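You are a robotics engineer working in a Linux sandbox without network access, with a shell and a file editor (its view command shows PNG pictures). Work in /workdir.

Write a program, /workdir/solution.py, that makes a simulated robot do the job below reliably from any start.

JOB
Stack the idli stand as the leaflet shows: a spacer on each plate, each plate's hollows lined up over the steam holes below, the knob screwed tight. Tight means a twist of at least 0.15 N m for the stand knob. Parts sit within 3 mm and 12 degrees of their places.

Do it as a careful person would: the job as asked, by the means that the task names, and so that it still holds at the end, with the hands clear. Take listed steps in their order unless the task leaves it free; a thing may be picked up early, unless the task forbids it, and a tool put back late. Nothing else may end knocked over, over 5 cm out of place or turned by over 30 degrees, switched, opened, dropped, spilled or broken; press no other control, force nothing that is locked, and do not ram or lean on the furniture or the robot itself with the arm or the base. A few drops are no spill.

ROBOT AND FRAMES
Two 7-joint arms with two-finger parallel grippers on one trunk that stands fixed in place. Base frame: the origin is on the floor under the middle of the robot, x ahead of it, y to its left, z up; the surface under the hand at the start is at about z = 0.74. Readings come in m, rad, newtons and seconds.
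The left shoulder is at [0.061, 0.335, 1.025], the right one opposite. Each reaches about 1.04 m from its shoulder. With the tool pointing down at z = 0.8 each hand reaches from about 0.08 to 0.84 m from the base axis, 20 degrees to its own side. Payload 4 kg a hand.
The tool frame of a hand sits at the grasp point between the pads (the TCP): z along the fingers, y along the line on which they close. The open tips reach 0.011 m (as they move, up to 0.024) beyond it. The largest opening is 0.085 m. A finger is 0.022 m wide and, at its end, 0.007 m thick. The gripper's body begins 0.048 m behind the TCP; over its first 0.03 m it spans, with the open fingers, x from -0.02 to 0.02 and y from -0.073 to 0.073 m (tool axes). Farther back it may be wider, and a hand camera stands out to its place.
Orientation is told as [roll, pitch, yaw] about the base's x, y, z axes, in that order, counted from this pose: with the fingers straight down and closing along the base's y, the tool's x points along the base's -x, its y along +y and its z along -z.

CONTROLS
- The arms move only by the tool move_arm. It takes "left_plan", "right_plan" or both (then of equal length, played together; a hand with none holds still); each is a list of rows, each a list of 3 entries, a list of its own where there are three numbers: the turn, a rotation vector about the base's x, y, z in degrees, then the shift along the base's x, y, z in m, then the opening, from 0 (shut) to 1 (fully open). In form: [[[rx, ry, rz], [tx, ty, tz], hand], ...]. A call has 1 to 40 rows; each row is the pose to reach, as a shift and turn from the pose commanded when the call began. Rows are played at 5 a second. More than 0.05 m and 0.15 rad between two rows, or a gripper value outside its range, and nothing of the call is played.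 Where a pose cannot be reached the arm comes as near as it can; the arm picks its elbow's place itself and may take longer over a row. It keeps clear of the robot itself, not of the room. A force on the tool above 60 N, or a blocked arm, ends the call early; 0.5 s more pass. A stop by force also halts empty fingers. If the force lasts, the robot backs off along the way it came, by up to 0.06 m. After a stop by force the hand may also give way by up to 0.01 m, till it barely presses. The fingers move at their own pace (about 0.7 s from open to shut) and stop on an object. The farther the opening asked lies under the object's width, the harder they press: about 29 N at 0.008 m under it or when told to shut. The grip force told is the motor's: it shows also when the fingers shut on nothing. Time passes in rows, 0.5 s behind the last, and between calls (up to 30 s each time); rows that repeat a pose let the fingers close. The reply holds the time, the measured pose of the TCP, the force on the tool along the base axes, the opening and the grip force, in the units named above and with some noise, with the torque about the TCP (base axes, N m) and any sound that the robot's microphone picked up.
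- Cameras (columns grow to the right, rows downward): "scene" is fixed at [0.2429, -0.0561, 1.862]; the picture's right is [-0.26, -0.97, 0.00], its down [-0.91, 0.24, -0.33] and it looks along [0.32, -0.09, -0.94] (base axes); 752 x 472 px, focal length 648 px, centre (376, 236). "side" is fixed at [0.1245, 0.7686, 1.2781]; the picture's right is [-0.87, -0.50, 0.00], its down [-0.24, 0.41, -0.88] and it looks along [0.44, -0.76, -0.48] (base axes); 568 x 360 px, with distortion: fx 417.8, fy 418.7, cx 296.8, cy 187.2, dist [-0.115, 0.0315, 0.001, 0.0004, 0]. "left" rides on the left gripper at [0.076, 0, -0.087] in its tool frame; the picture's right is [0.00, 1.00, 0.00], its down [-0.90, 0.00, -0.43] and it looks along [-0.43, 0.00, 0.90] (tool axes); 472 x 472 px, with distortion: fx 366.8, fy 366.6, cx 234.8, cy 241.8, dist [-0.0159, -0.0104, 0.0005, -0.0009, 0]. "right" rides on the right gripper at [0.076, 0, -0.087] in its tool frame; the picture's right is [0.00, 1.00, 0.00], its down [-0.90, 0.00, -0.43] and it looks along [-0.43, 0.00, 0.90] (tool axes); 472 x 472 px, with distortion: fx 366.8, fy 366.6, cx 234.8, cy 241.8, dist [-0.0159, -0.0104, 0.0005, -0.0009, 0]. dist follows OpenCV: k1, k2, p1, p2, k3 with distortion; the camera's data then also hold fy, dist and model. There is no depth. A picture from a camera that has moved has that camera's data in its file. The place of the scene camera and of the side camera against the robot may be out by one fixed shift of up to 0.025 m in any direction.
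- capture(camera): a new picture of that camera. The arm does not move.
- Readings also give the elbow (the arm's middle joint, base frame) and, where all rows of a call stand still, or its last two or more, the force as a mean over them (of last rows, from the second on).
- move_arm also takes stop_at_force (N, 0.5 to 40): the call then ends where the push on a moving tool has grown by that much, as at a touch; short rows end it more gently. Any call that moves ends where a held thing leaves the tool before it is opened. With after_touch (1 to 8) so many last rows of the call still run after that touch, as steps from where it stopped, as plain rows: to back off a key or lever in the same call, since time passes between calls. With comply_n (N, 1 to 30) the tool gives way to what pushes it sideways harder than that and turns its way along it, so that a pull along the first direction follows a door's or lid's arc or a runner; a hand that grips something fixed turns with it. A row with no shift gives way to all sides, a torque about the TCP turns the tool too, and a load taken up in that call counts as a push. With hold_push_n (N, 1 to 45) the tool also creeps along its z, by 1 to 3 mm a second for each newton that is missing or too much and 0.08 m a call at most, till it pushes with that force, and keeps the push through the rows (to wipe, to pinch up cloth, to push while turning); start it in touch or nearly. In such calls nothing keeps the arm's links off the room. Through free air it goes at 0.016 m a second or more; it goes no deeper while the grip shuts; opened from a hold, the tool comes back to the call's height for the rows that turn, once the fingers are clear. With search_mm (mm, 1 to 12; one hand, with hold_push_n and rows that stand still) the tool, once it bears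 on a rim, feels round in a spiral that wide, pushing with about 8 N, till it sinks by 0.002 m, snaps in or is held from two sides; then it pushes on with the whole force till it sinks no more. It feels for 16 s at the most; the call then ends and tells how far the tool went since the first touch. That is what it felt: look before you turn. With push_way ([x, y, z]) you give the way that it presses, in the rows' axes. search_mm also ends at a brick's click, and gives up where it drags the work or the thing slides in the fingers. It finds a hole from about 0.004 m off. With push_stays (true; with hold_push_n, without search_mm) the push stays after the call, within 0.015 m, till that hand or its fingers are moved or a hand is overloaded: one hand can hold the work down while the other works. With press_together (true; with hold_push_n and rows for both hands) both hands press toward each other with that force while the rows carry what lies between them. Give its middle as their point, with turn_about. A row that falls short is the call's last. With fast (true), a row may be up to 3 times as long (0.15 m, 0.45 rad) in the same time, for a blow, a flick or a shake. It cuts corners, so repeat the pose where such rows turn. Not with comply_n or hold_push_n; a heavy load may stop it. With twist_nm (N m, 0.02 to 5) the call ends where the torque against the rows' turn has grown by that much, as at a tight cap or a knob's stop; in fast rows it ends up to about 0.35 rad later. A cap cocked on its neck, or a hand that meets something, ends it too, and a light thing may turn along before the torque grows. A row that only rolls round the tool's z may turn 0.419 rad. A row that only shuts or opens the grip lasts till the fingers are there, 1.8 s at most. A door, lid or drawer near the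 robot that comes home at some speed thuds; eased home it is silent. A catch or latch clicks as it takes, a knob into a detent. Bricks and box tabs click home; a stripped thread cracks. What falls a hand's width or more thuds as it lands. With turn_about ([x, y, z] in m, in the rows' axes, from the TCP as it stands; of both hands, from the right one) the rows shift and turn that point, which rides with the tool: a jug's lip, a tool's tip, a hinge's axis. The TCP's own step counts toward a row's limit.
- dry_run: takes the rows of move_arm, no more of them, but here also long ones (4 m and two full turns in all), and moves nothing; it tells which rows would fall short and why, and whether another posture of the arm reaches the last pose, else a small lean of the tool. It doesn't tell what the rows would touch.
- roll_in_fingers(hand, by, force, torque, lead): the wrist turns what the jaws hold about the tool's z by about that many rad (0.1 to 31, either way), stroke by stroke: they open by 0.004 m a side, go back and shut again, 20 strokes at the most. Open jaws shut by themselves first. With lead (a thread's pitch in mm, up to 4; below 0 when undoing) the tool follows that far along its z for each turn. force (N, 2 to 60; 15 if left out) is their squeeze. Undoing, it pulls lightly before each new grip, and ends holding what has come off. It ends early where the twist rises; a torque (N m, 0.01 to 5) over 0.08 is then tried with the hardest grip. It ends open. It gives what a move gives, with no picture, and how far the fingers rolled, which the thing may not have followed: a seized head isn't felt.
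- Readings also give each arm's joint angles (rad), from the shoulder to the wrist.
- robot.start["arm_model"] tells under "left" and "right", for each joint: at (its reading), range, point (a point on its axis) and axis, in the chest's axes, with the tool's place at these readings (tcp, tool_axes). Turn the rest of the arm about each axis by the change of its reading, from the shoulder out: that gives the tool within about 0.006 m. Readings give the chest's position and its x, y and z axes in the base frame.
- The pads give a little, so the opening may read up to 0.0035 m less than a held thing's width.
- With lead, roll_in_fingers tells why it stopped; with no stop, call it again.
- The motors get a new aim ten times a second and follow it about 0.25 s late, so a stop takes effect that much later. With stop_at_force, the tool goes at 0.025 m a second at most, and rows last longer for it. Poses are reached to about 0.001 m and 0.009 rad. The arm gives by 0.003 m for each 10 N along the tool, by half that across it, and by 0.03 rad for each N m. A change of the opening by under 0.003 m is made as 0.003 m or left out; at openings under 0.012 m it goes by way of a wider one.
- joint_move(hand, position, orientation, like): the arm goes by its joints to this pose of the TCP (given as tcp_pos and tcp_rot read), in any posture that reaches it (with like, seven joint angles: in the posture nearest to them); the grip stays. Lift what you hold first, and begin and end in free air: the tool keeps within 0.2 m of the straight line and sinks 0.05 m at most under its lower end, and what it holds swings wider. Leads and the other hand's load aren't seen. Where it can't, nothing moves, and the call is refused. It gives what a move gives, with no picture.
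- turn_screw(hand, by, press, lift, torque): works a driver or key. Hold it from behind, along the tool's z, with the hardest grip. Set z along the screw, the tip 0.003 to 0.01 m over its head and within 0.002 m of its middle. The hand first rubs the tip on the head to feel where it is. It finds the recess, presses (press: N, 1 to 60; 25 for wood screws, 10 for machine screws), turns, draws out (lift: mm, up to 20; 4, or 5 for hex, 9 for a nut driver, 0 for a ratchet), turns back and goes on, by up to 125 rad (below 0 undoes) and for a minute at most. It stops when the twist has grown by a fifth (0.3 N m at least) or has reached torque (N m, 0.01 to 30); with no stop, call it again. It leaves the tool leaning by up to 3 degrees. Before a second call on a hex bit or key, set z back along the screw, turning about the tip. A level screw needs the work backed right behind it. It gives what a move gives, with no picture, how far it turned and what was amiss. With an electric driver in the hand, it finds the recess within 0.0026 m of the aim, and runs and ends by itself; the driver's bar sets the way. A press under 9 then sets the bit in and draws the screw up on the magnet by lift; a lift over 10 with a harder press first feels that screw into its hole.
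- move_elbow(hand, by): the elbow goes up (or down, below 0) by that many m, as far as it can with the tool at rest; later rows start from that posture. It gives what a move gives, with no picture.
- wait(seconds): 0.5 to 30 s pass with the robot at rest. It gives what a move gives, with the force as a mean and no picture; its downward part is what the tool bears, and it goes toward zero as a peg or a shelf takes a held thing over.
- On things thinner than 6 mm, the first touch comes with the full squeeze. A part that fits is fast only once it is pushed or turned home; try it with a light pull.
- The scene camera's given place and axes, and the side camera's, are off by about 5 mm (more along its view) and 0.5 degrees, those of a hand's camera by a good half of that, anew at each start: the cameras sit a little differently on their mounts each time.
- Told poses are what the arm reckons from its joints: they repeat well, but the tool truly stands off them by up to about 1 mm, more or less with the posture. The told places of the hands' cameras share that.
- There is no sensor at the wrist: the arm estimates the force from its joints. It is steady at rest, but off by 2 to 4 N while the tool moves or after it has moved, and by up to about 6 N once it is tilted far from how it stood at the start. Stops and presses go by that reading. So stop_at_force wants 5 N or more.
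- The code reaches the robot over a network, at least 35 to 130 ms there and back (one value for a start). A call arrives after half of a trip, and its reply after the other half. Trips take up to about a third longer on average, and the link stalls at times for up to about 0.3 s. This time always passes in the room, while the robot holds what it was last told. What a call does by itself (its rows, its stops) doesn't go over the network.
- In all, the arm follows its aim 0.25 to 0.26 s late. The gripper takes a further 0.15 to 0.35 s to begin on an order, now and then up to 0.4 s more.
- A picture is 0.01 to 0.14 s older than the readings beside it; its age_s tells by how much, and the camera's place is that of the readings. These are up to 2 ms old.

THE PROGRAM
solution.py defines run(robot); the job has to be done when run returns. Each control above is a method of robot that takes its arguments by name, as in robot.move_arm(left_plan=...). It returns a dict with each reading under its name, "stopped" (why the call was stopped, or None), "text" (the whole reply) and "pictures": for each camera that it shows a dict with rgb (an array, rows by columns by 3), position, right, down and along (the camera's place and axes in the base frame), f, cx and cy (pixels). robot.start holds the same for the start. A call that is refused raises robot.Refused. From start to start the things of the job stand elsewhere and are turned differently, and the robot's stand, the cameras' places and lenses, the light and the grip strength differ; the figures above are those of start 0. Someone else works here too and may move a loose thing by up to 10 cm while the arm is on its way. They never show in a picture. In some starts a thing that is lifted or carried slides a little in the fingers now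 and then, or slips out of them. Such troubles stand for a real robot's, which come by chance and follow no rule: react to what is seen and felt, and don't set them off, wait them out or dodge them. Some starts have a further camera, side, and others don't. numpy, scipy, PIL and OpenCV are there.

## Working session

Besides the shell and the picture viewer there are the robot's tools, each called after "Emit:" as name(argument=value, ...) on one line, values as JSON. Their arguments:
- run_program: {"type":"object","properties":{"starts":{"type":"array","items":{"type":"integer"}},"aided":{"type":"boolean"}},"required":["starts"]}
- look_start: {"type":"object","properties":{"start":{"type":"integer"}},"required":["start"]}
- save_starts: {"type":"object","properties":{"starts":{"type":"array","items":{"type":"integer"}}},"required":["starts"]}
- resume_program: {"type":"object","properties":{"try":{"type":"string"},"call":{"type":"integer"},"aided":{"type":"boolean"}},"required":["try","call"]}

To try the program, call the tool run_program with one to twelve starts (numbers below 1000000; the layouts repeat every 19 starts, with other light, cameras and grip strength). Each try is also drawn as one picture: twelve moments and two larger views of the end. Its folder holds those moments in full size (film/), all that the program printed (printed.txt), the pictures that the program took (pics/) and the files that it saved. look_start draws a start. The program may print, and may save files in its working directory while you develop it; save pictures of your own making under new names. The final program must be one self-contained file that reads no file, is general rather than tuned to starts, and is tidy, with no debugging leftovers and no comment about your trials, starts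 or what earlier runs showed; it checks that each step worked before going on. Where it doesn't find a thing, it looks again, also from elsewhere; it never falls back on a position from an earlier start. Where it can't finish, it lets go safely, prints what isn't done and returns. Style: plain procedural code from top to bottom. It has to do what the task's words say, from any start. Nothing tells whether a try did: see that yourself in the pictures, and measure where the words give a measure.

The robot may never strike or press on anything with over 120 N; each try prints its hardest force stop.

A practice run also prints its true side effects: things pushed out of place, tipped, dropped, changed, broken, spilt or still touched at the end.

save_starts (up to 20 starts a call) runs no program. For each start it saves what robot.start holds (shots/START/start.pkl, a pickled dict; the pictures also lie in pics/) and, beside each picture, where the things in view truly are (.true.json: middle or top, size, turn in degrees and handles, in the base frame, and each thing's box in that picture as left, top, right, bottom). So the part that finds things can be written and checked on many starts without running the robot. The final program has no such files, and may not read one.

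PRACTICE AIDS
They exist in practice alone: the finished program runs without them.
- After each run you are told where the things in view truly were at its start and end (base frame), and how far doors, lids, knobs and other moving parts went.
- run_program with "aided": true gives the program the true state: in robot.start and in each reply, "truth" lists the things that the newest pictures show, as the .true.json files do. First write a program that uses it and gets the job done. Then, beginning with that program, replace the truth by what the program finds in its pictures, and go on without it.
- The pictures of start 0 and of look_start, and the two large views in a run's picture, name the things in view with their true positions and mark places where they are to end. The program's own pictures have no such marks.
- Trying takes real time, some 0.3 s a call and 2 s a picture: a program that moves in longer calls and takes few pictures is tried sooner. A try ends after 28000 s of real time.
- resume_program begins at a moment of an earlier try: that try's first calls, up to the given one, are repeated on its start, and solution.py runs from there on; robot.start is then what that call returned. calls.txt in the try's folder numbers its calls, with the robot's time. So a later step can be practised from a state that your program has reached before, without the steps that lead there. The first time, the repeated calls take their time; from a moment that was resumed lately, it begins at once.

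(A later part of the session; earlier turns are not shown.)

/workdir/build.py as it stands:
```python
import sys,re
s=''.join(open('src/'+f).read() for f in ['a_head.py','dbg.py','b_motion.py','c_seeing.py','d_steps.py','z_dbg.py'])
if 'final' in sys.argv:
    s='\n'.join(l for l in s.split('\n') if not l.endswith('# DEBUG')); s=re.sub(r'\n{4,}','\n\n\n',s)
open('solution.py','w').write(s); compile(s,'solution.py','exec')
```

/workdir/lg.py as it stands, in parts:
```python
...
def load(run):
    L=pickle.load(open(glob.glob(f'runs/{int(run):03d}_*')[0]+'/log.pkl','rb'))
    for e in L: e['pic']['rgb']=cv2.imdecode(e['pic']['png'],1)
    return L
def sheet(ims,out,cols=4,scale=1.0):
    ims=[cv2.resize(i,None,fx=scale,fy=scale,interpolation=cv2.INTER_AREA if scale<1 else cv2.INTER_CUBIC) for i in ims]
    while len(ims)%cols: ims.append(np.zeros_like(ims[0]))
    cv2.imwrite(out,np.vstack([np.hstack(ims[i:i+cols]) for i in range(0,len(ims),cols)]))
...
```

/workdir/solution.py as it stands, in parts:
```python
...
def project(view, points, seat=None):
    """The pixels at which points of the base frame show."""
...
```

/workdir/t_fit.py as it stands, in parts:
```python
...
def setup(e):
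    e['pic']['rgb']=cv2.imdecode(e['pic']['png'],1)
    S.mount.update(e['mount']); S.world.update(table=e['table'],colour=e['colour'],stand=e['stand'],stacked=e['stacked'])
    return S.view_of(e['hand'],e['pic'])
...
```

```bash
cd /workdir && cat src/d_steps.py
```

```text
# ---------------------------------------------------------------- finding the things

def find(view, kind, near=None, reach=0.4):
    return find_plates(view, DECK, near, reach) if kind == "plate" else find_round(view, kind, near, reach)


def find_stand(view, near=None, reach=0.4):
    """Sightings of the stand: its uppermost plate, or its foot while it is bare."""
    if world["stacked"]:
        return find_plates(view, top_deck(world["stacked"]), near, reach)
    return find_round(view, "base", near, reach)


def nearest(sightings, spot, within):
    sightings = [sighting for sighting in sightings if abs(sighting["at"] - spot) < within]
    return min(sightings, key=lambda sighting: abs(sighting["at"] - spot), default=None)


def scan(robot, x):
    """Pictures of the whole table from high up, along a line that far ahead."""
    views = []
    for hand in SIDE:
        poses = [[x, SIDE[hand] * y, world["table"] + 0.36 - 0.3 * max(x - 0.52, 0), SIDE[hand] * 270, lean]
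                 for y, lean in ((0.42, -15), (0.36, 0), (0.2, 0), (0.04, 0))]
        travel(robot, hand, poses[0])
        for pose in poses:
            move(robot, hand, pose)
            views.append(look(robot, hand))
        move(robot, hand, poses[1])
    return views


def merged(sightings, apart):
    """One sighting for each thing, the one seen most steeply: from (view, sighting) pairs."""
    kept = []
    for view, sighting in sorted(sightings, key=lambda pair: slant(pair[0], pair[1]["at"]) - len(pair[1].get("holes", ())) / 6):
        if not nearest(kept, sighting["at"], apart):
            kept.append(sighting)
    return kept


def map_table(views):
    """Note the bare parts of the table, its ends and the leaflet's foot."""
    spots = np.arange(0.15, 1.1, 0.005)[None] + 1j * np.arange(-1, 1, 0.005)[:, None]
    bare = np.any([(tint(colours(view, spots, 0)) > 0.6) & (slant(view, spots) < 1.3) for view in views], 0)
    bare = ndimage.binary_opening(bare, iterations=2)
    across = spots.imag[bare.sum(1) > 20, 0]
    far_side = np.where(bare, spots.real, 0).max(1)[np.abs(spots.imag[:, 0]) < 0.3]
    world.update(ends=(across.min(), across.max()), leaflet=ndimage.median_filter(far_side, 9).min(),
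                 room=spots[ndimage.distance_transform_edt(bare) * 0.005 > 0.04])


def take_stock(views):
    """Note where the stand and the loose parts are.  Returns what is missing."""
    sightings = {kind: [(view, sighting) for view in views for sighting in find(view, kind)] for kind in set(ORDER)}
    plates = merged(sightings["plate"], 0.1)
    stands = [stand for stand in merged([(view, sighting) for view in views for sighting in find_stand(view)], 0.1)
              if not nearest(plates, stand["at"], 0.1)]
    things = plates + [thing for kind in ("spacer", "knob") for thing in merged(sightings[kind], 0.018)
                       if not nearest(plates + stands[:1], thing["at"], 0.07)]
    world["things"] = things
    if stands:
        world.update({"stand": stands[0]["at"], "top yaw": stands[0]["yaw"]})
    kinds, wanted = [thing["kind"] for thing in things], ORDER[world["stacked"]:]
    debug("stock", stands and np.round(stands[0]["at"], 4), [(t["kind"], np.round(t["at"], 3)) for t in things])  # DEBUG
    return [kind for kind in set(wanted) if kinds.count(kind) < wanted.count(kind)] + ["stand"] * (not stands)


def survey(robot):
    """Look over the table, from further lines too while something is missing."""
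    views = []
    for x in (0.52, 0.42, 0.6):
        views += scan(robot, x)
        if "colour" not in world:
            world["colour"] = np.median(np.concatenate([chroma(view["rgb"][:280:4, ::4]) for view in views]), (0, 1))
        missing = take_stock(views)
        if not missing:
            break
    map_table(views)
    debug("table", world["ends"], world["leaflet"], missing)  # DEBUG
    expect("stand" not in missing, "the stand is not to be seen")
    return views


def calibrate_cameras(robot):
    """Look at a plate from several sides with each hand, to learn how its camera sits and the table's height."""
    plates = [thing for thing in world["things"] if thing["kind"] == "plate"]
    expect(plates, "no plate is to be seen")
    heights = []
    for hand in SIDE:
        spot = nearest(plates, 0.5 + SIDE[hand] * 0.27j, 1)["at"]
        sightings = []
        for leans, distance, turn in (((-15,), 0.33, 0), ((25, 15), 0.25, 0), ((0, -15), 0.3, 1), ((25, 15, 0), 0.25, 0)):
            poses = sight_poses(hand, spot, DECK, (distance,), leans)
            sameness = np.cos(np.radians(poses[:, 3] - aim[hand]["pose"][3])).clip(-0.3, 1)
            travel_to_best(robot, hand, poses, 2 * turn * sameness - poses[:, 4] / 150)
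            view = look(robot, hand)
            plate = nearest(find(view, "plate", spot, 0.04), spot, 0.03)
            expect(plate, "a plate is no longer where it was")
            sightings.append((view, plate))
        heights.append(calibrate(hand, sightings))
        rest(robot, hand)
    world.update(table=np.mean(heights), calibrated=True)


def see_stand(view, within=0.015):
    """The stand near where it was last known to be, or None."""
    return nearest(find_stand(view, world["stand"], within + 0.015), world["stand"], within)


def measure_stand(robot, hand, yaw):
    """Look at the stand from near by, with the hand turned about as it will be when it works there."""
    for leans in ((0, 10, 20), (-10, 0)):
        poses = sight_poses(hand, world["stand"], stack_height(), (0.26, 0.3, 0.34), leans)
        travel_to_best(robot, hand, poses, np.abs(poses[:, 3] - yaw) / 100)
        stand = see_stand(look(robot, hand))
        if stand:
            world.update({"stand": stand["at"], "top yaw": stand["yaw"]})
            debug("stand", np.round(stand["at"], 4), round(stand["yaw"], 1), len(stand.get("holes", [])), true_error("base", stand["at"]))  # DEBUG
            return
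    raise Setback("the stand is no longer where it was")


# ---------------------------------------------------------------- handling a part

def holds(hand, kind):
    return abs(reading[hand + "_width"] - GRIP_WIDTH[kind]) < 0.004


def pick_up(robot, hand, thing, pick):
    """Take the thing and lift it a little.  Returns how far its axis lies ahead of the fingertips."""
    kind = thing["kind"]
    travel(robot, hand, shifted(pick, dz=0.1), width=GRIP_WIDTH[kind] + PLAY)
    seen = []
    for dz in (0.1, 0.04):
        go(robot, hand, shifted(pick, dz=dz))
        sighting = nearest(find(look(robot, hand), kind, thing["at"], 0.02), thing["at"], 0.008)
        debug("see", kind, sighting and (true_error(kind, sighting["at"]), round(sighting["yaw"], 1)))  # DEBUG
        expect(sighting, f"a {kind} is no longer where it was")
        seen.append(sighting["at"])
        thing.update(at=np.mean(seen), yaw=sighting["yaw"])
        pick[:2] = thing["at"].real, thing["at"].imag
    go(robot, hand, shifted(pick, dz=0.025))
    move(robot, hand, pick, pace=0.004, stop_at_force=7)
    expect(measured_pose(hand)[2] < pick[2] + 0.002, f"something is in the way beside the {kind}")
    set_fingers(robot, hand, GRIP_WIDTH[kind] - SQUEEZE)
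    expect(holds(hand, kind), f"the fingers missed the {kind}")
    world["held"] = (hand, thing, pick)
    ahead = ((thing["at"] - complex(*measured_pose(hand)[:2])) / heading(pick[3])).real
    look(robot, hand) if SPY else 0  # DEBUG
    debug("picked", kind, round(ahead, 4), reading[hand + "_width"], reading[hand + "_grip_force"], in_hand(hand, kind))  # DEBUG
    go(robot, hand, shifted(pick, dz=0.03), pace=0.015)
    return ahead


def let_go(robot, hand, kind):
    """Open the fingers and draw them back along their length."""
    set_fingers(robot, hand, GRIP_WIDTH[kind] + PLAY)
    world["held"] = None
    pose = measured_pose(hand)
    back = pose - np.r_[0.05 * frame_of(pose)[1][:, 2], 0, 0]
    if pose[2] < world["table"] + COLLAR:
        back = shifted(pose, dz=0.05)
    move(robot, hand, shifted(pose, dz=0.003), back, aloft(back), pace=0.025)


def put_down(robot, hand, thing, pose):
    """Stand the held thing on the table."""
    move(robot, hand, aloft(aim[hand]["pose"]), aloft(pose), shifted(pose, dz=0.025))
    move(robot, hand, shifted(pose, dz=-0.004), pace=0.002, stop_at_force=6)
    thing["at"] = complex(*pose[:2])
    let_go(robot, hand, thing["kind"])


def set_aside(robot, thing):
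    """Move a small part to a bare spot where it is easy to take."""
    spots = world["room"]
    gaps = np.min([np.abs(spots - spot) - radius for spot, radius, _ in posts(thing, 1)], 0)
    dislike = np.abs(spots - thing["at"]) + 2 * np.abs(spots.real - 0.47) + 5 * np.maximum(0.09 - gaps, 0)
    spot = spots[np.argmin(dislike + np.maximum(np.abs(spots.imag) - 0.3, 0))]
    plan = plan_carry([thing], spot, 0)
    expect(plan, f"a {thing['kind']} is out of reach")
    hand, _, pick, place = plan
    pick_up(robot, hand, thing, pick)
    put_down(robot, hand, thing, place)
    rest(robot, hand)


def make_room(robot):
    """Move those small parts away that the next plate would cover or shut in."""
    for thing in world["things"]:
        gap = abs(thing["at"] - world["stand"]) - RADIUS["plate"] - RADIUS[thing["kind"]]
        if thing["kind"] != "plate" and gap < 0.09:
            if gap < 0.008 or not any(ways_to_pick(hand, [thing], LEANS, world["stacked"] + 1) for hand in SIDE):
                set_aside(robot, thing)


def thread_on(robot, hand, kind, over):
    """Feel for the rod with the part's bore, starting from a pose 4 mm over the rod's tip.
    Returns the pose from which the part sank clearly deeper than where it met the tip."""
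    rings = [radius * heading(turn + 60 * k) for radius, turn in ((0.0026, 0), (0.0045, 30), (0.0052, 0)) for k in range(6)]
    depths = [0.0]
    for peck in [0j, rings[0], 0j] + rings[1:]:
        start = shifted(over, peck * heading(over[3]))
        go(robot, hand, start, pace=0.01)
        move(robot, hand, shifted(start, dz=-0.017), pace=0.0012, stop_at_force=11)
        depth = over[2] - 0.004 - measured_pose(hand)[2]
        debug("peck", np.round(peck * 1000, 1), round(depth * 1000, 1), in_hand(hand, kind) if peck == 0 else "")  # DEBUG
        if depth - min(depths[-3:]) > (0.0029 if kind == "knob" else 0.008):
            return start
        depths.append(depth)
        go(robot, hand, start, pace=0.004)
    raise Setback(f"the {kind} did not go onto the rod")


def seat(robot, hand, kind, place):
    """Guide the threaded part down the rod until it rests on the stack."""
    move(robot, hand, shifted(place, dz=0.007), pace=0.005, stop_at_force=12)
    touched = not move(robot, hand, shifted(place, dz=-0.008), pace=0.0015, stop_at_force=7)
    debug("seat", touched, (measured_pose(hand) - place)[:3] * 1000)  # DEBUG
    expect(touched and -0.005 < measured_pose(hand)[2] - place[2] < 0.009, f"the {kind} did not come to rest at its height")


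def quarter_off(angle):
    """The angle's distance from the nearest multiple of 90 degrees, with its sign."""
    return (angle + 45) % 90 - 45


def foot_on_rod(kind, stacked):
    """Height of a part's lowest point when it sits on that many others."""
    return (ROD_TOP - KNOB_LEAD_IN if kind == "knob" else COLLAR + LEVEL * stacked) - BELLY[kind]


def grip_on_rod(robot, level, turn=0.0):
    """Shut the fingers where the part of that level sits on the rod, in a way that lets them turn it.
    Returns the hand and whether the part is there."""
    kind, width = ORDER[level], GRIP_WIDTH[ORDER[level]] + PLAY
    options = []
    for hand in SIDE:
        poses = np.concatenate([grip_poses(kind, world["stand"], foot_on_rod(kind, level), yaws_of(hand), lean) for lean in LEANS])
        gaps = np.minimum(clearance(poses, width), clearance(shifted(poses, turn=turn), width))
        costs = route_costs(hand, poses, shifted(poses, turn=turn)) + np.where(gaps > 0.005, 0, np.inf)
        options.append((costs.min(), hand, poses[costs.argmin()]))
    cost, hand, pose = min(options, key=lambda option: option[0])
    expect(np.isfinite(cost), "the rod is out of reach")
    measure_stand(robot, hand, pose[3])
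    pose[:2] = world["stand"].real, world["stand"].imag
    travel(robot, hand, aloft(pose), width=width)
    move(robot, hand, pose, pace=0.005, stop_at_force=7)
    set_fingers(robot, hand, GRIP_WIDTH[kind] - SQUEEZE)
    return hand, holds(hand, kind)


def line_up_plate(robot):
    """Turn the uppermost plate until its hollows lie over the steam holes below."""
    for _ in range(3):
        turn = quarter_off(world["wanted yaw"] - world["top yaw"])
        debug("yaw off", round(turn, 1))  # DEBUG
        if abs(turn) < 4:
            return
        hand, gripped = grip_on_rod(robot, world["stacked"] - 1, turn)
        expect(gripped, "the fingers missed the plate on the rod")
        pose = aim[hand]["pose"]
        go(robot, hand, shifted(pose, dz=0.003), shifted(pose, dz=0.003, turn=turn), shifted(pose, turn=turn), swing=0.06)
        let_go(robot, hand, "plate")
        measure_stand(robot, hand, pose[3])
        rest(robot, hand)
    raise Setback("the plate does not stay lined up")


def add_part(robot, kind):
    """Put the next part on the rod."""
    if kind == "plate":
        make_room(robot)
    elif kind == "spacer" and world["stacked"] > 1:
        line_up_plate(robot)
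    things = [thing for thing in world["things"] if thing["kind"] == kind]
    expect(things, f"no {kind} is to be seen")
    foot = foot_on_rod(kind, world["stacked"])
    keyed = kind == "plate" and world["stacked"] > 0
    plan = plan_carry(things, world["stand"], foot, LEANS[:3] if kind == "knob" else LEANS, world["top yaw"] + 45 if keyed else None)
    if plan is None:
        set_aside(robot, nearest(things, world["stand"], 2))
        return
    hand, thing, pick, place = plan

    measure_stand(robot, hand, place[3])
    watched = see_stand(look(robot, OTHER[hand]))
    ahead = pick_up(robot, hand, thing, pick)
    if keyed:
        world["wanted yaw"] = world["top yaw"] + 45
        place[3] += quarter_off(world["wanted yaw"] - thing["yaw"] - place[3] + pick[3])
    place = shifted(place, world["stand"] - ahead * heading(place[3]) - complex(*place[:2]))
    over = shifted(place, dz=ROD_TOP + 0.004 - foot - BELLY[kind])
    drop_test(robot, hand, kind, aloft(pick), aloft(over))  # DEBUG
    go(robot, hand, aloft(pick), aloft(over))
    look(robot, hand) if SPY else 0  # DEBUG
    debug("carried", in_hand(hand, kind))  # DEBUG
    move(robot, hand, over, pace=0.005, stop_at_force=11)
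    stand = see_stand(look(robot, OTHER[hand]), 0.11)
    debug("watch", watched and stand and np.round((stand["at"] - watched["at"]) * 1000, 1), bool(watched))  # DEBUG
    expect(not (watched and stand) or abs(stand["at"] - watched["at"]) < 0.005, "the stand is no longer where it was")
    place[:2] = thread_on(robot, hand, kind, over)[:2]
    if kind != "knob":
        seat(robot, hand, kind, place)
    let_go(robot, hand, kind)
    world["things"] = [other for other in world["things"] if other is not thing]
    world["stacked"] += 1
    if kind == "plate":
        measure_stand(robot, hand, place[3])
    rest(robot, hand)


# ---------------------------------------------------------------- the knob

def plan_strokes():
    """How best to turn the knob: the hand, its pose at a stroke's beginning, and the stroke in degrees."""
    best, best_cost = None, np.inf
    for hand, stroke in itertools.product(SIDE, (270, 180, 120, 90, 60)):
        poses = np.concatenate([grip_poses("knob", world["stand"], ROD_TOP - KNOB_LEAD_IN, yaws_of(hand), lean) for lean in (0, 10, -10, -20, -30)])
        costs = route_costs(hand, poses, shifted(poses, turn=-stroke)) + 150 / stroke + np.abs(poses[:, 4]) / 20
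        if costs.min() < best_cost:
            best, best_cost = (hand, poses[costs.argmin()], stroke), costs.min()
    debug("strokes", best, best_cost)  # DEBUG
    expect(best, "the knob is out of reach")
    return best


def grip_knob(robot, hand, start):
    """Take the knob at the height to which it has been turned down.  Returns the hand's pose."""
    pose = shifted(start, dz=-min(world["turned"], RUN_DOWN + 240) / 360 * THREAD_PITCH)
    go(robot, hand, pose)
    set_fingers(robot, hand, GRIP_WIDTH["knob"] - SQUEEZE)
    expect(holds(hand, "knob"), "the knob is not on the rod")
    return pose


def pressed_stroke(robot, hand, pose, stroke, yaw, twists):
    """Turn the knob in small steps while pressing it down, so that the table holds the stand.
    Returns whether it got tight: its twist stays high, or it takes the pressed stand along."""
    pressed = shifted(pose, dz=-0.003)
    while reading[hand + "_ft_force"][2] < 15 and pressed[2] > pose[2] - 0.016:
        pressed = shifted(pressed, dz=-0.002)
        go(robot, hand, pressed, pressing=True)
    for turn in range(15, stroke + 1, 15):
        go(robot, hand, shifted(pressed, turn=-turn), pressing=True)
        world["turned"] += 15
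        twists.append(reading[hand + "_torque"][2])
        rise = np.array(twists[-7:]) - np.median(twists[:-7])
        stand = rise[-2:].mean() > 0.1 and (see_stand(look(robot, hand)) or see_stand(look(robot, OTHER[hand])))
        debug("step", world["turned"], reading[hand + "_ft_force"], round(rise[-1], 2), round(measured_pose(hand)[2], 4), stand and (round(quarter_off(yaw - stand["yaw"]), 1), len(stand["holes"])))  # DEBUG
        tight = rise.mean() > 0.24 or stand and quarter_off(yaw - stand["yaw"]) > 6 and rise[-3:].mean() > 0.17
        if tight:
            world["tight"] = rise[-3:].mean()
            break
    go(robot, hand, shifted(pose, turn=-turn), pace=0.003, pressing=True)
    return tight


def tighten_knob(robot):
    """Run the knob down the thread in strokes, then tighten it."""
    hand, start, stroke = plan_strokes()
    measure_stand(robot, hand, start[3])
    yaw = world["top yaw"]
    start[:2] = world["stand"].real, world["stand"].imag
    travel(robot, hand, shifted(start, dz=0.035), width=GRIP_WIDTH["knob"] + PLAY)
    go(robot, hand, start, pace=0.008)
    twists = [0.0] * 8
    while world["turned"] < RUN_DOWN + 1500:
        pose = grip_knob(robot, hand, start)
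        if world["turned"] < RUN_DOWN:
            turn = min(stroke, RUN_DOWN - world["turned"])
            go(robot, hand, shifted(pose, dz=-turn / 360 * THREAD_PITCH, turn=-turn))
            world["turned"] += turn
            twists.append(reading[hand + "_torque"][2])
        elif pressed_stroke(robot, hand, pose, stroke, yaw, twists):
            let_go(robot, hand, "knob")
            knob_state(robot, hand)  # DEBUG
            rest(robot, hand)
            return
        start[:2] = measured_pose(hand)[:2] if world["turned"] > RUN_DOWN else start[:2]
        set_fingers(robot, hand, GRIP_WIDTH["knob"] + PLAY)
        knob_state(robot, hand) if world["turned"] >= RUN_DOWN else 0  # DEBUG
    raise Setback("the knob does not get tight")


# ---------------------------------------------------------------- the job

def free_hands(robot):
    """Put back what a hand holds, and bring both hands home."""
    if world["held"]:
        hand, thing, pick = world["held"]
        if holds(hand, thing["kind"]):
            move(robot, hand, aloft(aim[hand]["pose"]), pace=0.015)
            put_down(robot, hand, thing, pick)
        world["held"] = None
    for hand in sorted(SIDE, key=lambda hand: abs(aim[hand]["pose"][1])):
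        set_fingers(robot, hand, min(reading[hand + "_width"] + PLAY, FULL_OPENING))
        go_home(robot, hand)


def run(robot):
    note(robot.start)
    world.update(table=0.74, stacked=0, turned=0, held=None, tight=None, calibrated=False)
    for hand in SIDE:
        mount[hand] = np.zeros(6)
        aim[hand] = {"pose": np.zeros(5), "width": FULL_OPENING}
        take_aim(hand)
    for _ in range(4):
        try:
            free_hands(robot)
            views = survey(robot)
            if not world["calibrated"]:
                calibrate_cameras(robot)
                take_stock(views)
                map_table(views)
            for hand in SIDE:
                rest(robot, hand)
            while world["stacked"] < len(ORDER):
                add_part(robot, ORDER[world["stacked"]])
            tighten_knob(robot)
            print(f"Done: the stand is stacked and the knob tightened with {world['tight']:.2f} N m.")
            return
        except (Setback, robot.Refused) as setback:
            print(f"Setback: {setback}.")
            dump_truth(robot)  # DEBUG
    free_hands(robot)
    print("Not done:", ", ".join(ORDER[world["stacked"]:] + ["tightening the knob"]))
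```

```bash
cd /workdir && cat src/dbg.py src/z_dbg.py src/x_drop.py lg.py t_fit.py t_reg.py
```

```text
import pickle, time, traceback  # DEBUG
np.set_printoptions(precision=4, suppress=True, linewidth=200, legacy="1.25")  # DEBUG
VERBOSE = False  # DEBUG
LOG = []  # DEBUG
KIND = {'idli plate': 'plate', 'plate spacer': 'spacer', 'stand knob': 'knob', 'idli stand base': 'base'}  # DEBUG
def debug(*a): print("[%.0f]" % reading.get("clock", 0), *a)  # DEBUG
def extra_lines(r): return [l for l in r["text"].split("\n") if not l.startswith(("left_", "right_", "chest", "clock", "left joints", "right joints"))]  # DEBUG
def record(hand, picture): LOG.append(dict(tag=" ".join(f.name for f in traceback.extract_stack()[-3:-2]), hand=hand, pic={**{k: v for k, v in picture.items() if k != "rgb"}, "png": cv2.imencode(".png", picture["rgb"])[1]}, truth=reading.get("truth"), stacked=world.get("stacked"), mount=dict(mount), table=world.get("table"), colour=world.get("colour"), stand=world.get("stand"), reading={k: v for k, v in reading.items() if k not in ("text", "truth")}))  # DEBUG
def truths(kind=None): t = reading.get("truth") or []; t = t["things"] if isinstance(t, dict) else t; return [x for x in t if x["name"] in KIND and kind in (None, KIND[x["name"]])]  # DEBUG
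def true_error(kind, at): return min([np.round((at - complex(*t["centre"][:2])) * 1000, 1) for t in truths(kind)], key=abs, default=None)  # DEBUG
def in_hand(hand, kind): p = measured_pose(hand); t = min(truths(kind), key=lambda t: np.linalg.norm(t["centre"] - p[:3]), default=None); return t and (np.round((complex(*t["centre"][:2]) - complex(*p[:2])) / heading(p[3]) * 1000, 1), round((t["centre"][2] - p[2]) * 1000, 1), "tilt", t["tilt"], "yaw", round((t["yaw"] - p[3]) % 360))  # DEBUG
def dump_truth(robot):  # DEBUG
    if reading.get("truth") is not None:  # DEBUG
        note(robot.capture(camera="scene")); debug("TRUTH", [(KIND[t["name"]], t["centre"], t["yaw"], t["tilt"]) for t in truths()])  # DEBUG
def knob_state(robot, hand):  # DEBUG
    if reading.get("truth") is not None:  # DEBUG
        note(robot.capture(camera=hand)); k, b = truths("knob"), truths("base"); debug("knob", world["turned"], k and (k[0]["centre"], k[0]["yaw"]), b and (b[0]["centre"][:2], b[0]["yaw"]), "rel", k and b and (k[0]["yaw"] - b[0]["yaw"]) % 360, [t["yaw"] for t in sorted(truths("plate"), key=lambda t: t["centre"][2])])  # DEBUG
SPY = False  # DEBUG
def drop_test(robot, hand, kind, a, b): pass  # DEBUG
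job = run  # DEBUG
def run(robot):  # DEBUG
    try: job(robot)  # DEBUG
    finally: pickle.dump(LOG, open("log.pkl", "wb"))  # DEBUG
import random
def drop_at(robot, hand, a, b, share):
    """carry from a to b and open the fingers on the way"""
    go(robot, hand, a)
    n = int(np.ceil(max((np.linalg.norm((b - a)[:3]) + 0.03 * np.radians(abs(b - a)[3])) / 0.045, np.radians(abs(b - a)[3]) / 0.135, 1)))
    poses = np.array([a + (b - a) * k / n for k in range(1, n + 1)] + [b, b, b])
    tcps, axes = frame_of(poses)
    turns = Rotation.from_matrix(axes @ aim[hand]["axes"].T).as_rotvec(degrees=True)
    k0 = int(np.clip(round(share * n) - 1, 0, n))
    plan = [[t.tolist(), s.tolist(), (aim[hand]["width"] + (0.03 if k >= k0 else 0)) / FULL_OPENING] for k, (t, s) in enumerate(zip(turns, tcps - aim[hand]["tcp"]))]
    r = note(robot.move_arm(**{hand + "_plan": plan})); aim[hand]["width"] += 0.03
    take_aim(hand); world["held"] = None
    debug("dropped", k0, n, extra_lines(r))
    note(robot.wait(seconds=3))
def run(robot):
    note(robot.start)
    rnd = random.Random(int(reading["left_tcp_pos"][0] * 1e4))
    world.update(table=0.74, stacked=0, turned=0, held=None, tight=None, calibrated=False)
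    for hand in SIDE:
        mount[hand] = np.zeros(6); aim[hand] = {"pose": np.zeros(5), "width": FULL_OPENING}; take_aim(hand)
    try:
        free_hands(robot); views = survey(robot); calibrate_cameras(robot); take_stock(views); map_table(views)
        for hand in SIDE: rest(robot, hand)
        for k in range(rnd.choice([1, 1, 3])): add_part(robot, ORDER[k])
        for kind in ["spacer", "spacer", "spacer", "knob", "plate"]:
          try:
            things = [t for t in world["things"] if t["kind"] == kind]
            plan = plan_carry(things, world["stand"], foot_on_rod(kind, world["stacked"] + (kind == "plate")), LEANS[:3] if kind == "knob" else LEANS)
            if not plan: continue
            hand, thing, pick, place = plan
            world["things"] = [o for o in world["things"] if o is not thing]
            if kind == "plate":
                for h in SIDE: go_home(robot, h)
                scan(robot, 0.52); rest(robot, OTHER[hand])
            pick_up(robot, hand, thing, pick)
            drop_at(robot, hand, aloft(pick), aloft(place), rnd.uniform(0.2, 1.0) if kind != "plate" else rnd.uniform(0.4, 0.9))
            rest(robot, hand)
            before = [t["centre"] for t in robot.start["truth"]] if 0 else None
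            note(robot.capture(camera="scene"))
            odd = [t for t in truths(kind) if not nearest(world["things"], complex(*t["centre"][:2]), 0.004) and tuple(t["centre"]) not in seen_odd and (abs(complex(*t["centre"][:2]) - world["stand"]) > 0.004 or t["centre"][2] > 0.74 + stack_height() - 0.005)]
            for t in odd:
                seen_odd.add(tuple(t["centre"]))
                at = complex(*t["centre"][:2])
                debug("LANDED", kind, t["centre"], "tilt", t["tilt"], "yaw", t["yaw"], "from stand", round(abs(at - world["stand"]), 3))
                for leans in ((-25,), (-10, 0)):
                    travel_to_best(robot, hand, sight_poses(hand, at, t["centre"][2] - 0.74, (0.3, 0.34), leans)); close_up(robot, hand)
            if not odd: debug("LANDED", kind, "unseen")
            rest(robot, hand)
          except (Setback, robot.Refused) as e:
            debug("setback", e); free_hands(robot)
        for h in SIDE: go_home(robot, h)
        scan(robot, 0.52)
    finally:
        pickle.dump(LOG, open("log.pkl", "wb"))
seen_odd = set()
def close_up(robot, hand): look(robot, hand)
import pickle,cv2,numpy as np,sys,glob
def load(run):
    L=pickle.load(open(glob.glob(f'runs/{int(run):03d}_*')[0]+'/log.pkl','rb'))
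    for e in L: e['pic']['rgb']=cv2.imdecode(e['pic']['png'],1)
    return L
def sheet(ims,out,cols=4,scale=1.0):
    ims=[cv2.resize(i,None,fx=scale,fy=scale,interpolation=cv2.INTER_AREA if scale<1 else cv2.INTER_CUBIC) for i in ims]
    while len(ims)%cols: ims.append(np.zeros_like(ims[0]))
    cv2.imwrite(out,np.vstack([np.hstack(ims[i:i+cols]) for i in range(0,len(ims),cols)]))
if __name__=='__main__':
    L=load(sys.argv[1]); pats=sys.argv[2].split(','); ims=[]
    for k,e in enumerate(L):
        if any((p==str(k)) if p.isdigit() else (p in e['tag']) for p in pats):
            im=e['pic']['rgb'][:,:,::-1].copy(); cv2.putText(im,f"{k} {e['hand'][0]} {e['tag']}",(4,465),0,0.7,(0,255,255),2); ims.append(im)
    sheet(ims,'v/m.png',int(sys.argv[3]) if len(sys.argv)>3 else 4,float(sys.argv[4]) if len(sys.argv)>4 else 0.75)
import pickle,cv2,numpy as np,lg,importlib,sys
import solution as S
def entry(run,t):
    L=pickle.load(open(f'runs/{run}/log.pkl','rb'))
    e=min(L,key=lambda e:abs(e['reading']['clock']-t)); return e
def setup(e):
    e['pic']['rgb']=cv2.imdecode(e['pic']['png'],1)
    S.mount.update(e['mount']); S.world.update(table=e['table'],colour=e['colour'],stand=e['stand'],stacked=e['stacked'])
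    return S.view_of(e['hand'],e['pic'])
if __name__=='__main__':
    ims=[]
    for run,t in (('016_start0',480),('016_start10',535),('016_start12',334)):
        e=entry(run,t); v=setup(e); h=S.top_deck(e['stacked'])
        sp=S.square(e['stand'],0.1,0.0005); rgb=S.colours(v,sp,h); sh=S.hole_shade(rgb[...,1],0.0005)
        ims+= [rgb[...,::-1].astype(np.uint8), cv2.cvtColor((sh*400).clip(0,255).astype(np.uint8),cv2.COLOR_GRAY2BGR)]
        print(S.find_plates(v,h,e['stand'],0.03))
    lg.sheet(ims[0::2]+ims[1::2],'v/m.png',3,1.0)
import pickle,cv2,numpy as np,glob,sys,time
import solution as S
from t_fit import setup
def things(e):
    t=e['truth']; return (t['things'] if isinstance(t,dict) else t) or []
tot=hit=0; errs=[]; miss=[]; false=[]; t0=time.time()
for f in sorted(sum((glob.glob(f'runs/{p}*/log.pkl') for p in sys.argv[1:]),[])):
    for k,e in enumerate(pickle.load(open(f,'rb'))):
        if e['colour'] is None or not np.any(e['mount'][e['hand']]) or e['stand'] is None: continue
        v=setup(e); P=[t for t in things(e) if t['name']=='idli plate']
        on=[t for t in P if abs(complex(*t['centre'][:2])-e['stand'])<0.02 and t['centre'][2]<0.88]
        tg=[t for t in P if t['centre'][2]<0.76]+sorted(on,key=lambda t:t['centre'][2])[-1:]
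        for t in tg:
            at=complex(*t['centre'][:2]); h=t['centre'][2]-0.754+S.DECK
            px=S.project(v,S.level_points(at+S.STEAM_HOLES*S.heading(t['yaw']),h))
            if ((px>5)&(px<467)).all(1).sum()<9 or S.slant(v,np.array(at))>1.6: continue
            r=S.nearest(S.find_plates(v,h,at+0.003,0.03),at,0.05); tot+=1
            if r: hit+=1; errs.append(abs(r['at']-at))
            else: miss.append((f[5:-8],k,e['tag'],round(float(S.slant(v,np.array(at))),1),round(h,3)))
print(tot,hit,np.percentile(errs,[50,90,99,100])*1000,round(time.time()-t0)); print(miss)
```

View /workdir/start0/pics/000_scene.png

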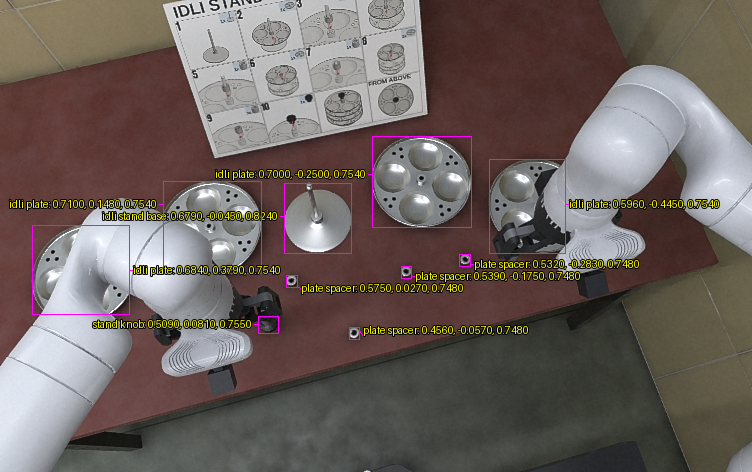

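```bash
cd /workdir && python build.py && grep -h LANDED runs/018_*/printed.txt | cut -c1-150; cat > t_close.py <<'E'
import pickle,cv2,numpy as np,glob,lg
ims=[]
for f in sorted(glob.glob('runs/018_*/log.pkl')):
    L=pickle.load(open(f,'rb')); c=[(k,e) for k,e in enumerate(L) if e['tag']=='close_up']
    for k,e in c[-3::2][-2:]:
        im=cv2.imdecode(e['pic']['png'],1)[:,:,::-1].copy(); cv2.putText(im,f"{f[9:-8]} {k}",(4,465),0,0.7,(0,255,255),2); ims.append(im)
lg.sheet(ims,'v/m.png',4,0.8)
E
python t_close.py
```

```text
[197] LANDED spacer [0.591, -0.062, 0.768] tilt 90 yaw 151.0 from stand 0.046
[229] LANDED spacer [0.573, -0.063, 0.765] tilt 80 yaw 46.0 from stand 0.064
[236] LANDED spacer [0.589, -0.055, 0.765] tilt 87 yaw 128.0 from stand 0.048
[269] LANDED spacer [0.573, -0.062, 0.765] tilt 81 yaw 45.0 from stand 0.064
[275] LANDED spacer [0.591, -0.021, 0.775] tilt 5 yaw -21.0 from stand 0.058
[307] LANDED knob [0.527, -0.136, 0.755] tilt 0 yaw 28.0 from stand 0.135
[368] LANDED plate [0.684, -0.151, 0.772] tilt 19 yaw -171.0 from stand 0.105
[326] LANDED spacer [0.474, -0.172, 0.748] tilt 0 yaw 18.0 from stand 0.265
[331] LANDED spacer [0.642, 0.082, 0.802] tilt 60 yaw -79.0 from stand 0.045
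[383] LANDED spacer [0.584, 0.06, 0.811] tilt 0 yaw -135.0 from stand 0.019
[420] LANDED knob [0.59, 0.112, 0.807] tilt 177 yaw 49.0 from stand 0.055
[481] LANDED plate [0.547, 0.174, 0.792] tilt 34 yaw 114.0 from stand 0.128
[271] LANDED spacer [0.648, -0.077, 0.811] tilt 0 yaw -2.0 from stand 0.018
[315] LANDED spacer [0.647, -0.076, 0.81] tilt 3 yaw -2.0 from stand 0.019
[357] LANDED spacer [0.621, -0.121, 0.797] tilt 89 yaw 166.0 from stand 0.055
[362] LANDED spacer [0.626, -0.047, 0.796] tilt 5 yaw 116.0 from stand 0.054
[395] LANDED knob [-0.016, -0.473, 0.014] tilt 66 yaw -172.0 from stand 0.782
[459] LANDED plate [0.602, -0.27, 0.754] tilt 0 yaw 91.0 from stand 0.195
[181] LANDED spacer [0.496, 0.008, 0.768] tilt 90 yaw 88.0 from stand 0.046
[215] LANDED spacer [0.499, 0.02, 0.764] tilt 91 yaw -81.0 from stand 0.059
[225] LANDED spacer [0.489, 0.035, 0.77] tilt 148 yaw 46.0 from stand 0.074
[264] LANDED spacer [0.499, 0.019, 0.764] tilt 90 yaw -78.0 from stand 0.058
[274] LANDED spacer [0.484, -0.052, 0.781] tilt 5 yaw -150.0 from stand 0.018
[279] LANDED spacer [0.489, 0.034, 0.769] tilt 148 yaw 46.0 from stand 0.073
[316] LANDED knob [0.441, -0.034, 0.774] tilt 179 yaw -62.0 from stand 0.054
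[378] LANDED plate [0.506, -0.146, 0.769] tilt 13 yaw 97.0 from stand 0.108
[179] LANDED spacer [0.505, -0.108, 0.773] tilt 5 yaw -142.0 from stand 0.079
[222] LANDED spacer [0.503, -0.073, 0.763] tilt 92 yaw -119.0 from stand 0.057
[227] LANDED spacer [0.502, -0.106, 0.773] tilt 5 yaw -144.0 from stand 0.079
[268] LANDED spacer [0.502, -0.073, 0.763] tilt 92 yaw -120.0 from stand 0.058
[275] LANDED spacer [0.539, -0.025, 0.78] tilt 5 yaw 9.0 from stand 0.025
[304] LANDED knob [0.393, -0.104, 0.756] tilt 180 yaw -74.0 from stand 0.171
[369] LANDED plate [0.599, 0.03, 0.773] tilt 20 yaw 106.0 from stand 0.088
[186] LANDED spacer [0.598, 0.015, 0.774] tilt 5 yaw 172.0 from stand 0.071
[233] LANDED spacer [0.591, -0.038, 0.767] tilt 122 yaw 161.0 from stand 0.052
[239] LANDED spacer [0.598, 0.015, 0.775] tilt 5 yaw 171.0 from stand 0.071
[275] LANDED spacer [0.583, -0.039, 0.766] tilt 115 yaw 161.0 from stand 0.06
[280] LANDED spacer [0.592, -0.058, 0.765] tilt 94 yaw -75.0 from stand 0.054
[311] LANDED knob [0.641, 0.205, 0.756] tilt 180 yaw -29.0 from stand 0.245
[376] LANDED plate [0.663, -0.149, 0.769] tilt 15 yaw 108.0 from stand 0.111
[268] LANDED spacer [0.438, 0.055, 0.801] tilt 125 yaw -151.0 from stand 0.059
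[300] LANDED spacer [0.454, 0.053, 0.799] tilt 180 yaw -171.0 from stand 0.05
[310] LANDED spacer [0.496, -0.049, 0.801] tilt 105 yaw 39.0 from stand 0.06
[338] LANDED spacer [0.53, 0.021, 0.801] tilt 72 yaw -112.0 from stand 0.06
[343] LANDED spacer [0.495, -0.049, 0.801] tilt 101 yaw 46.0 from stand 0.06
[377] LANDED knob [0.455, -0.006, 0.819] tilt 0 yaw 126.0 from stand 0.021
[439] LANDED plate [0.428, -0.176, 0.754] tilt 0 yaw 87.0 from stand 0.187
[187] LANDED spacer [0.221, 0.206, 0.009] tilt 90 yaw 135.0 from stand 0.467
[222] LANDED spacer [0.643, 0.029, 0.779] tilt 0 yaw 30.0 from stand 0.03
[257] LANDED spacer [0.665, 0.103, 0.768] tilt 90 yaw -128.0 from stand 0.051
[262] LANDED spacer [0.643, 0.031, 0.779] tilt 0 yaw 32.0 from stand 0.028
[297] LANDED knob [0.313, 0.173, 0.016] tilt 180 yaw -86.0 from stand 0.37
[356] LANDED plate [0.649, 0.013, 0.846] tilt 62 yaw 13.0 from stand 0.041
```

View /workdir/v/m.png

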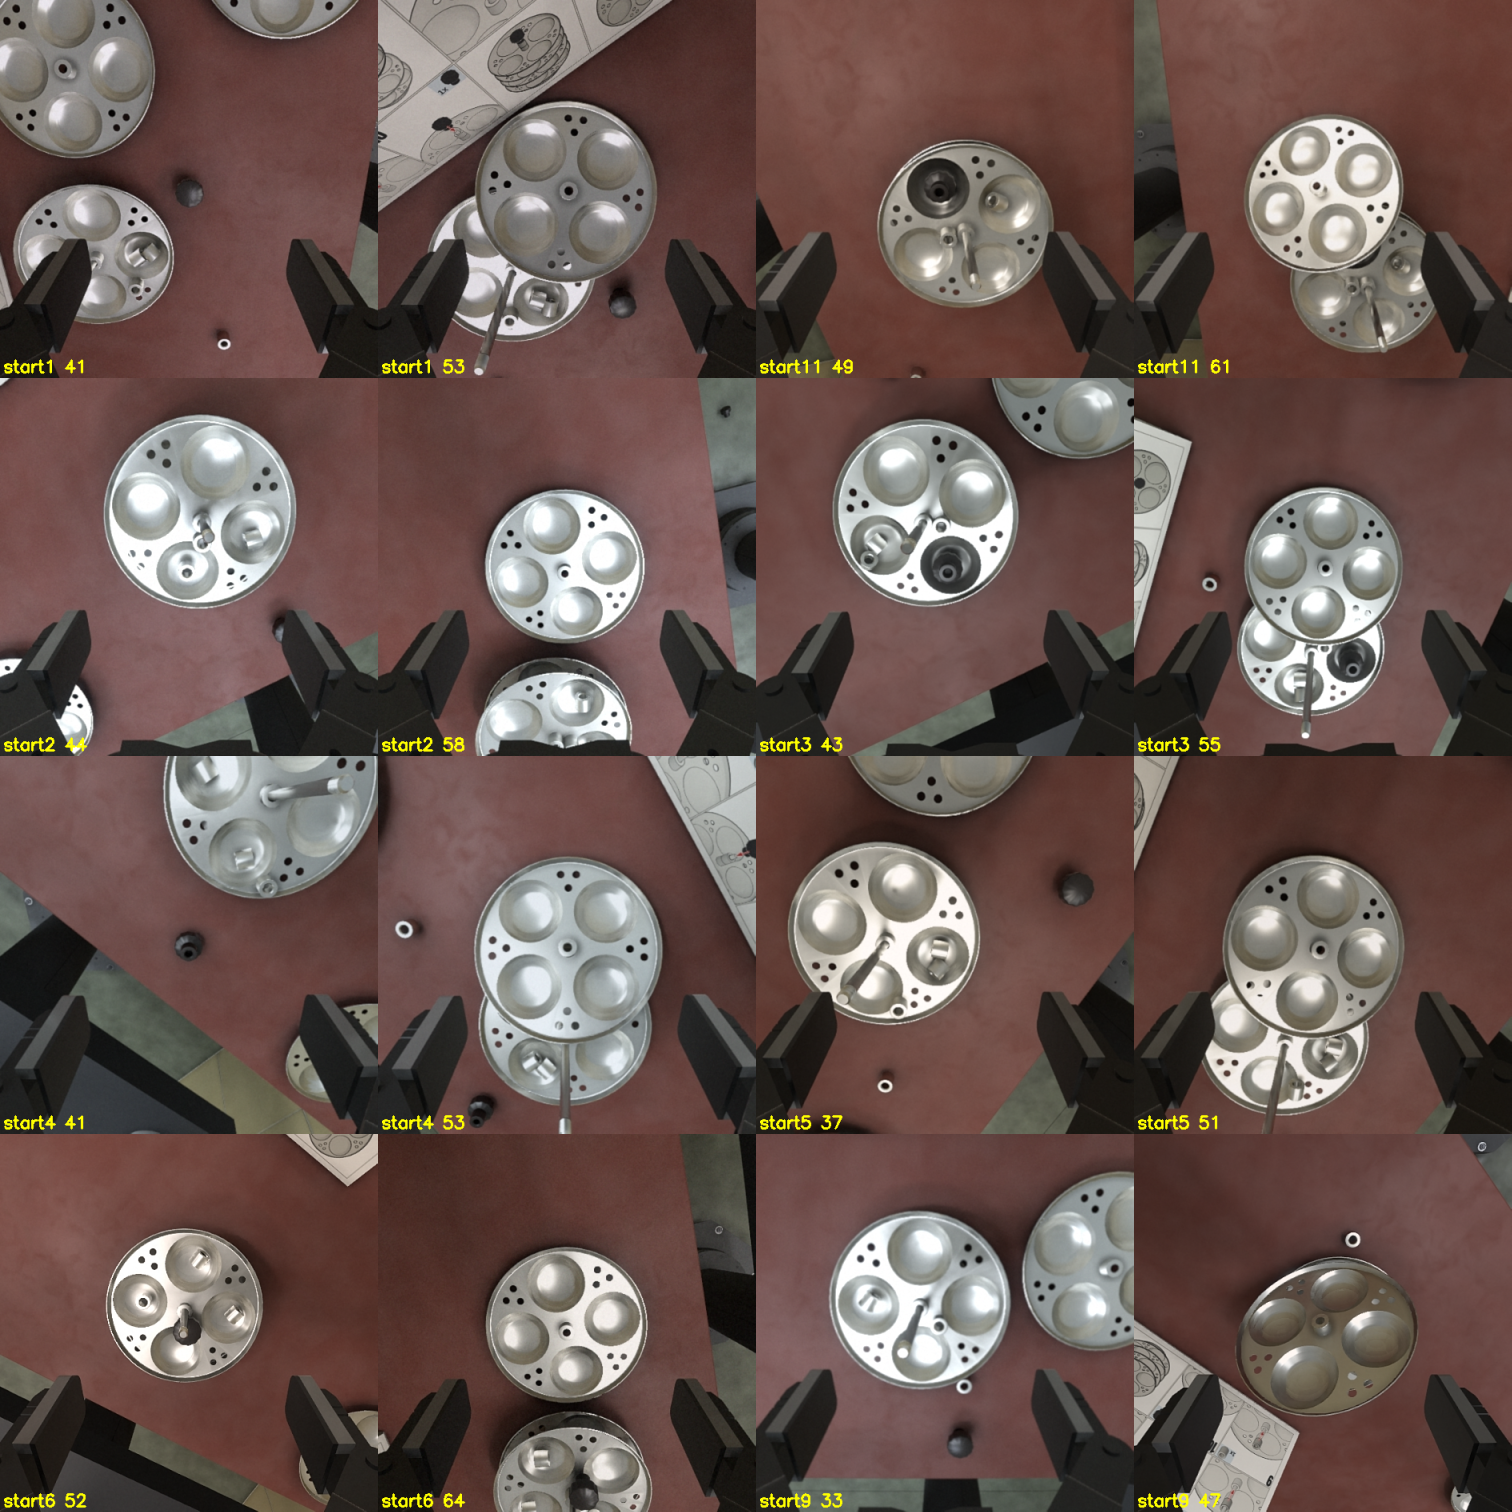

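```bash
cd /workdir && cat > t_close.py <<'E'
import pickle,cv2,numpy as np,glob,lg
import solution as S
from t_fit import setup
ims=[]; seen=set()
for f in sorted(glob.glob('runs/018_*/log.pkl')):
    L=pickle.load(open(f,'rb')); c=[(k,e) for k,e in enumerate(L) if e['tag']=='close_up']
    for k,e in c:
        v=setup(e)
        for t in e['truth']:
            if t['name'] in('stand knob','plate spacer') and t['tilt']>20:
                px=S.project(v,np.array(t['centre']))
                key=(f,t['name'],round(t['centre'][0],2),round(t['centre'][1],2),k%2)
                if np.abs(px-236).max()<60 and key not in seen:
                    seen.add(key)
                    im=cv2.getRectSubPix(e['pic']['rgb'][:,:,::-1].copy(),(64,64),tuple(px.astype(float)))
                    im=cv2.resize(im,None,fx=3,fy=3,interpolation=cv2.INTER_CUBIC)
                    cv2.putText(im,f"{f[14:-8]} {k} t{t['tilt']}",(2,186),0,0.5,(0,255,255),1); ims.append(im); last=t
print(last, len(ims))
lg.sheet(ims[:48],'v/m.png',8,1.0)
E
python t_close.py
```

```text
{'name': 'plate spacer', 'centre': [0.659, 0.1, 0.772], 'size': [0.018, 0.017, 0.016], 'yaw': -120.0, 'tilt': 88, 'foot_top_z': [0.763, 0.782]} 43
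```

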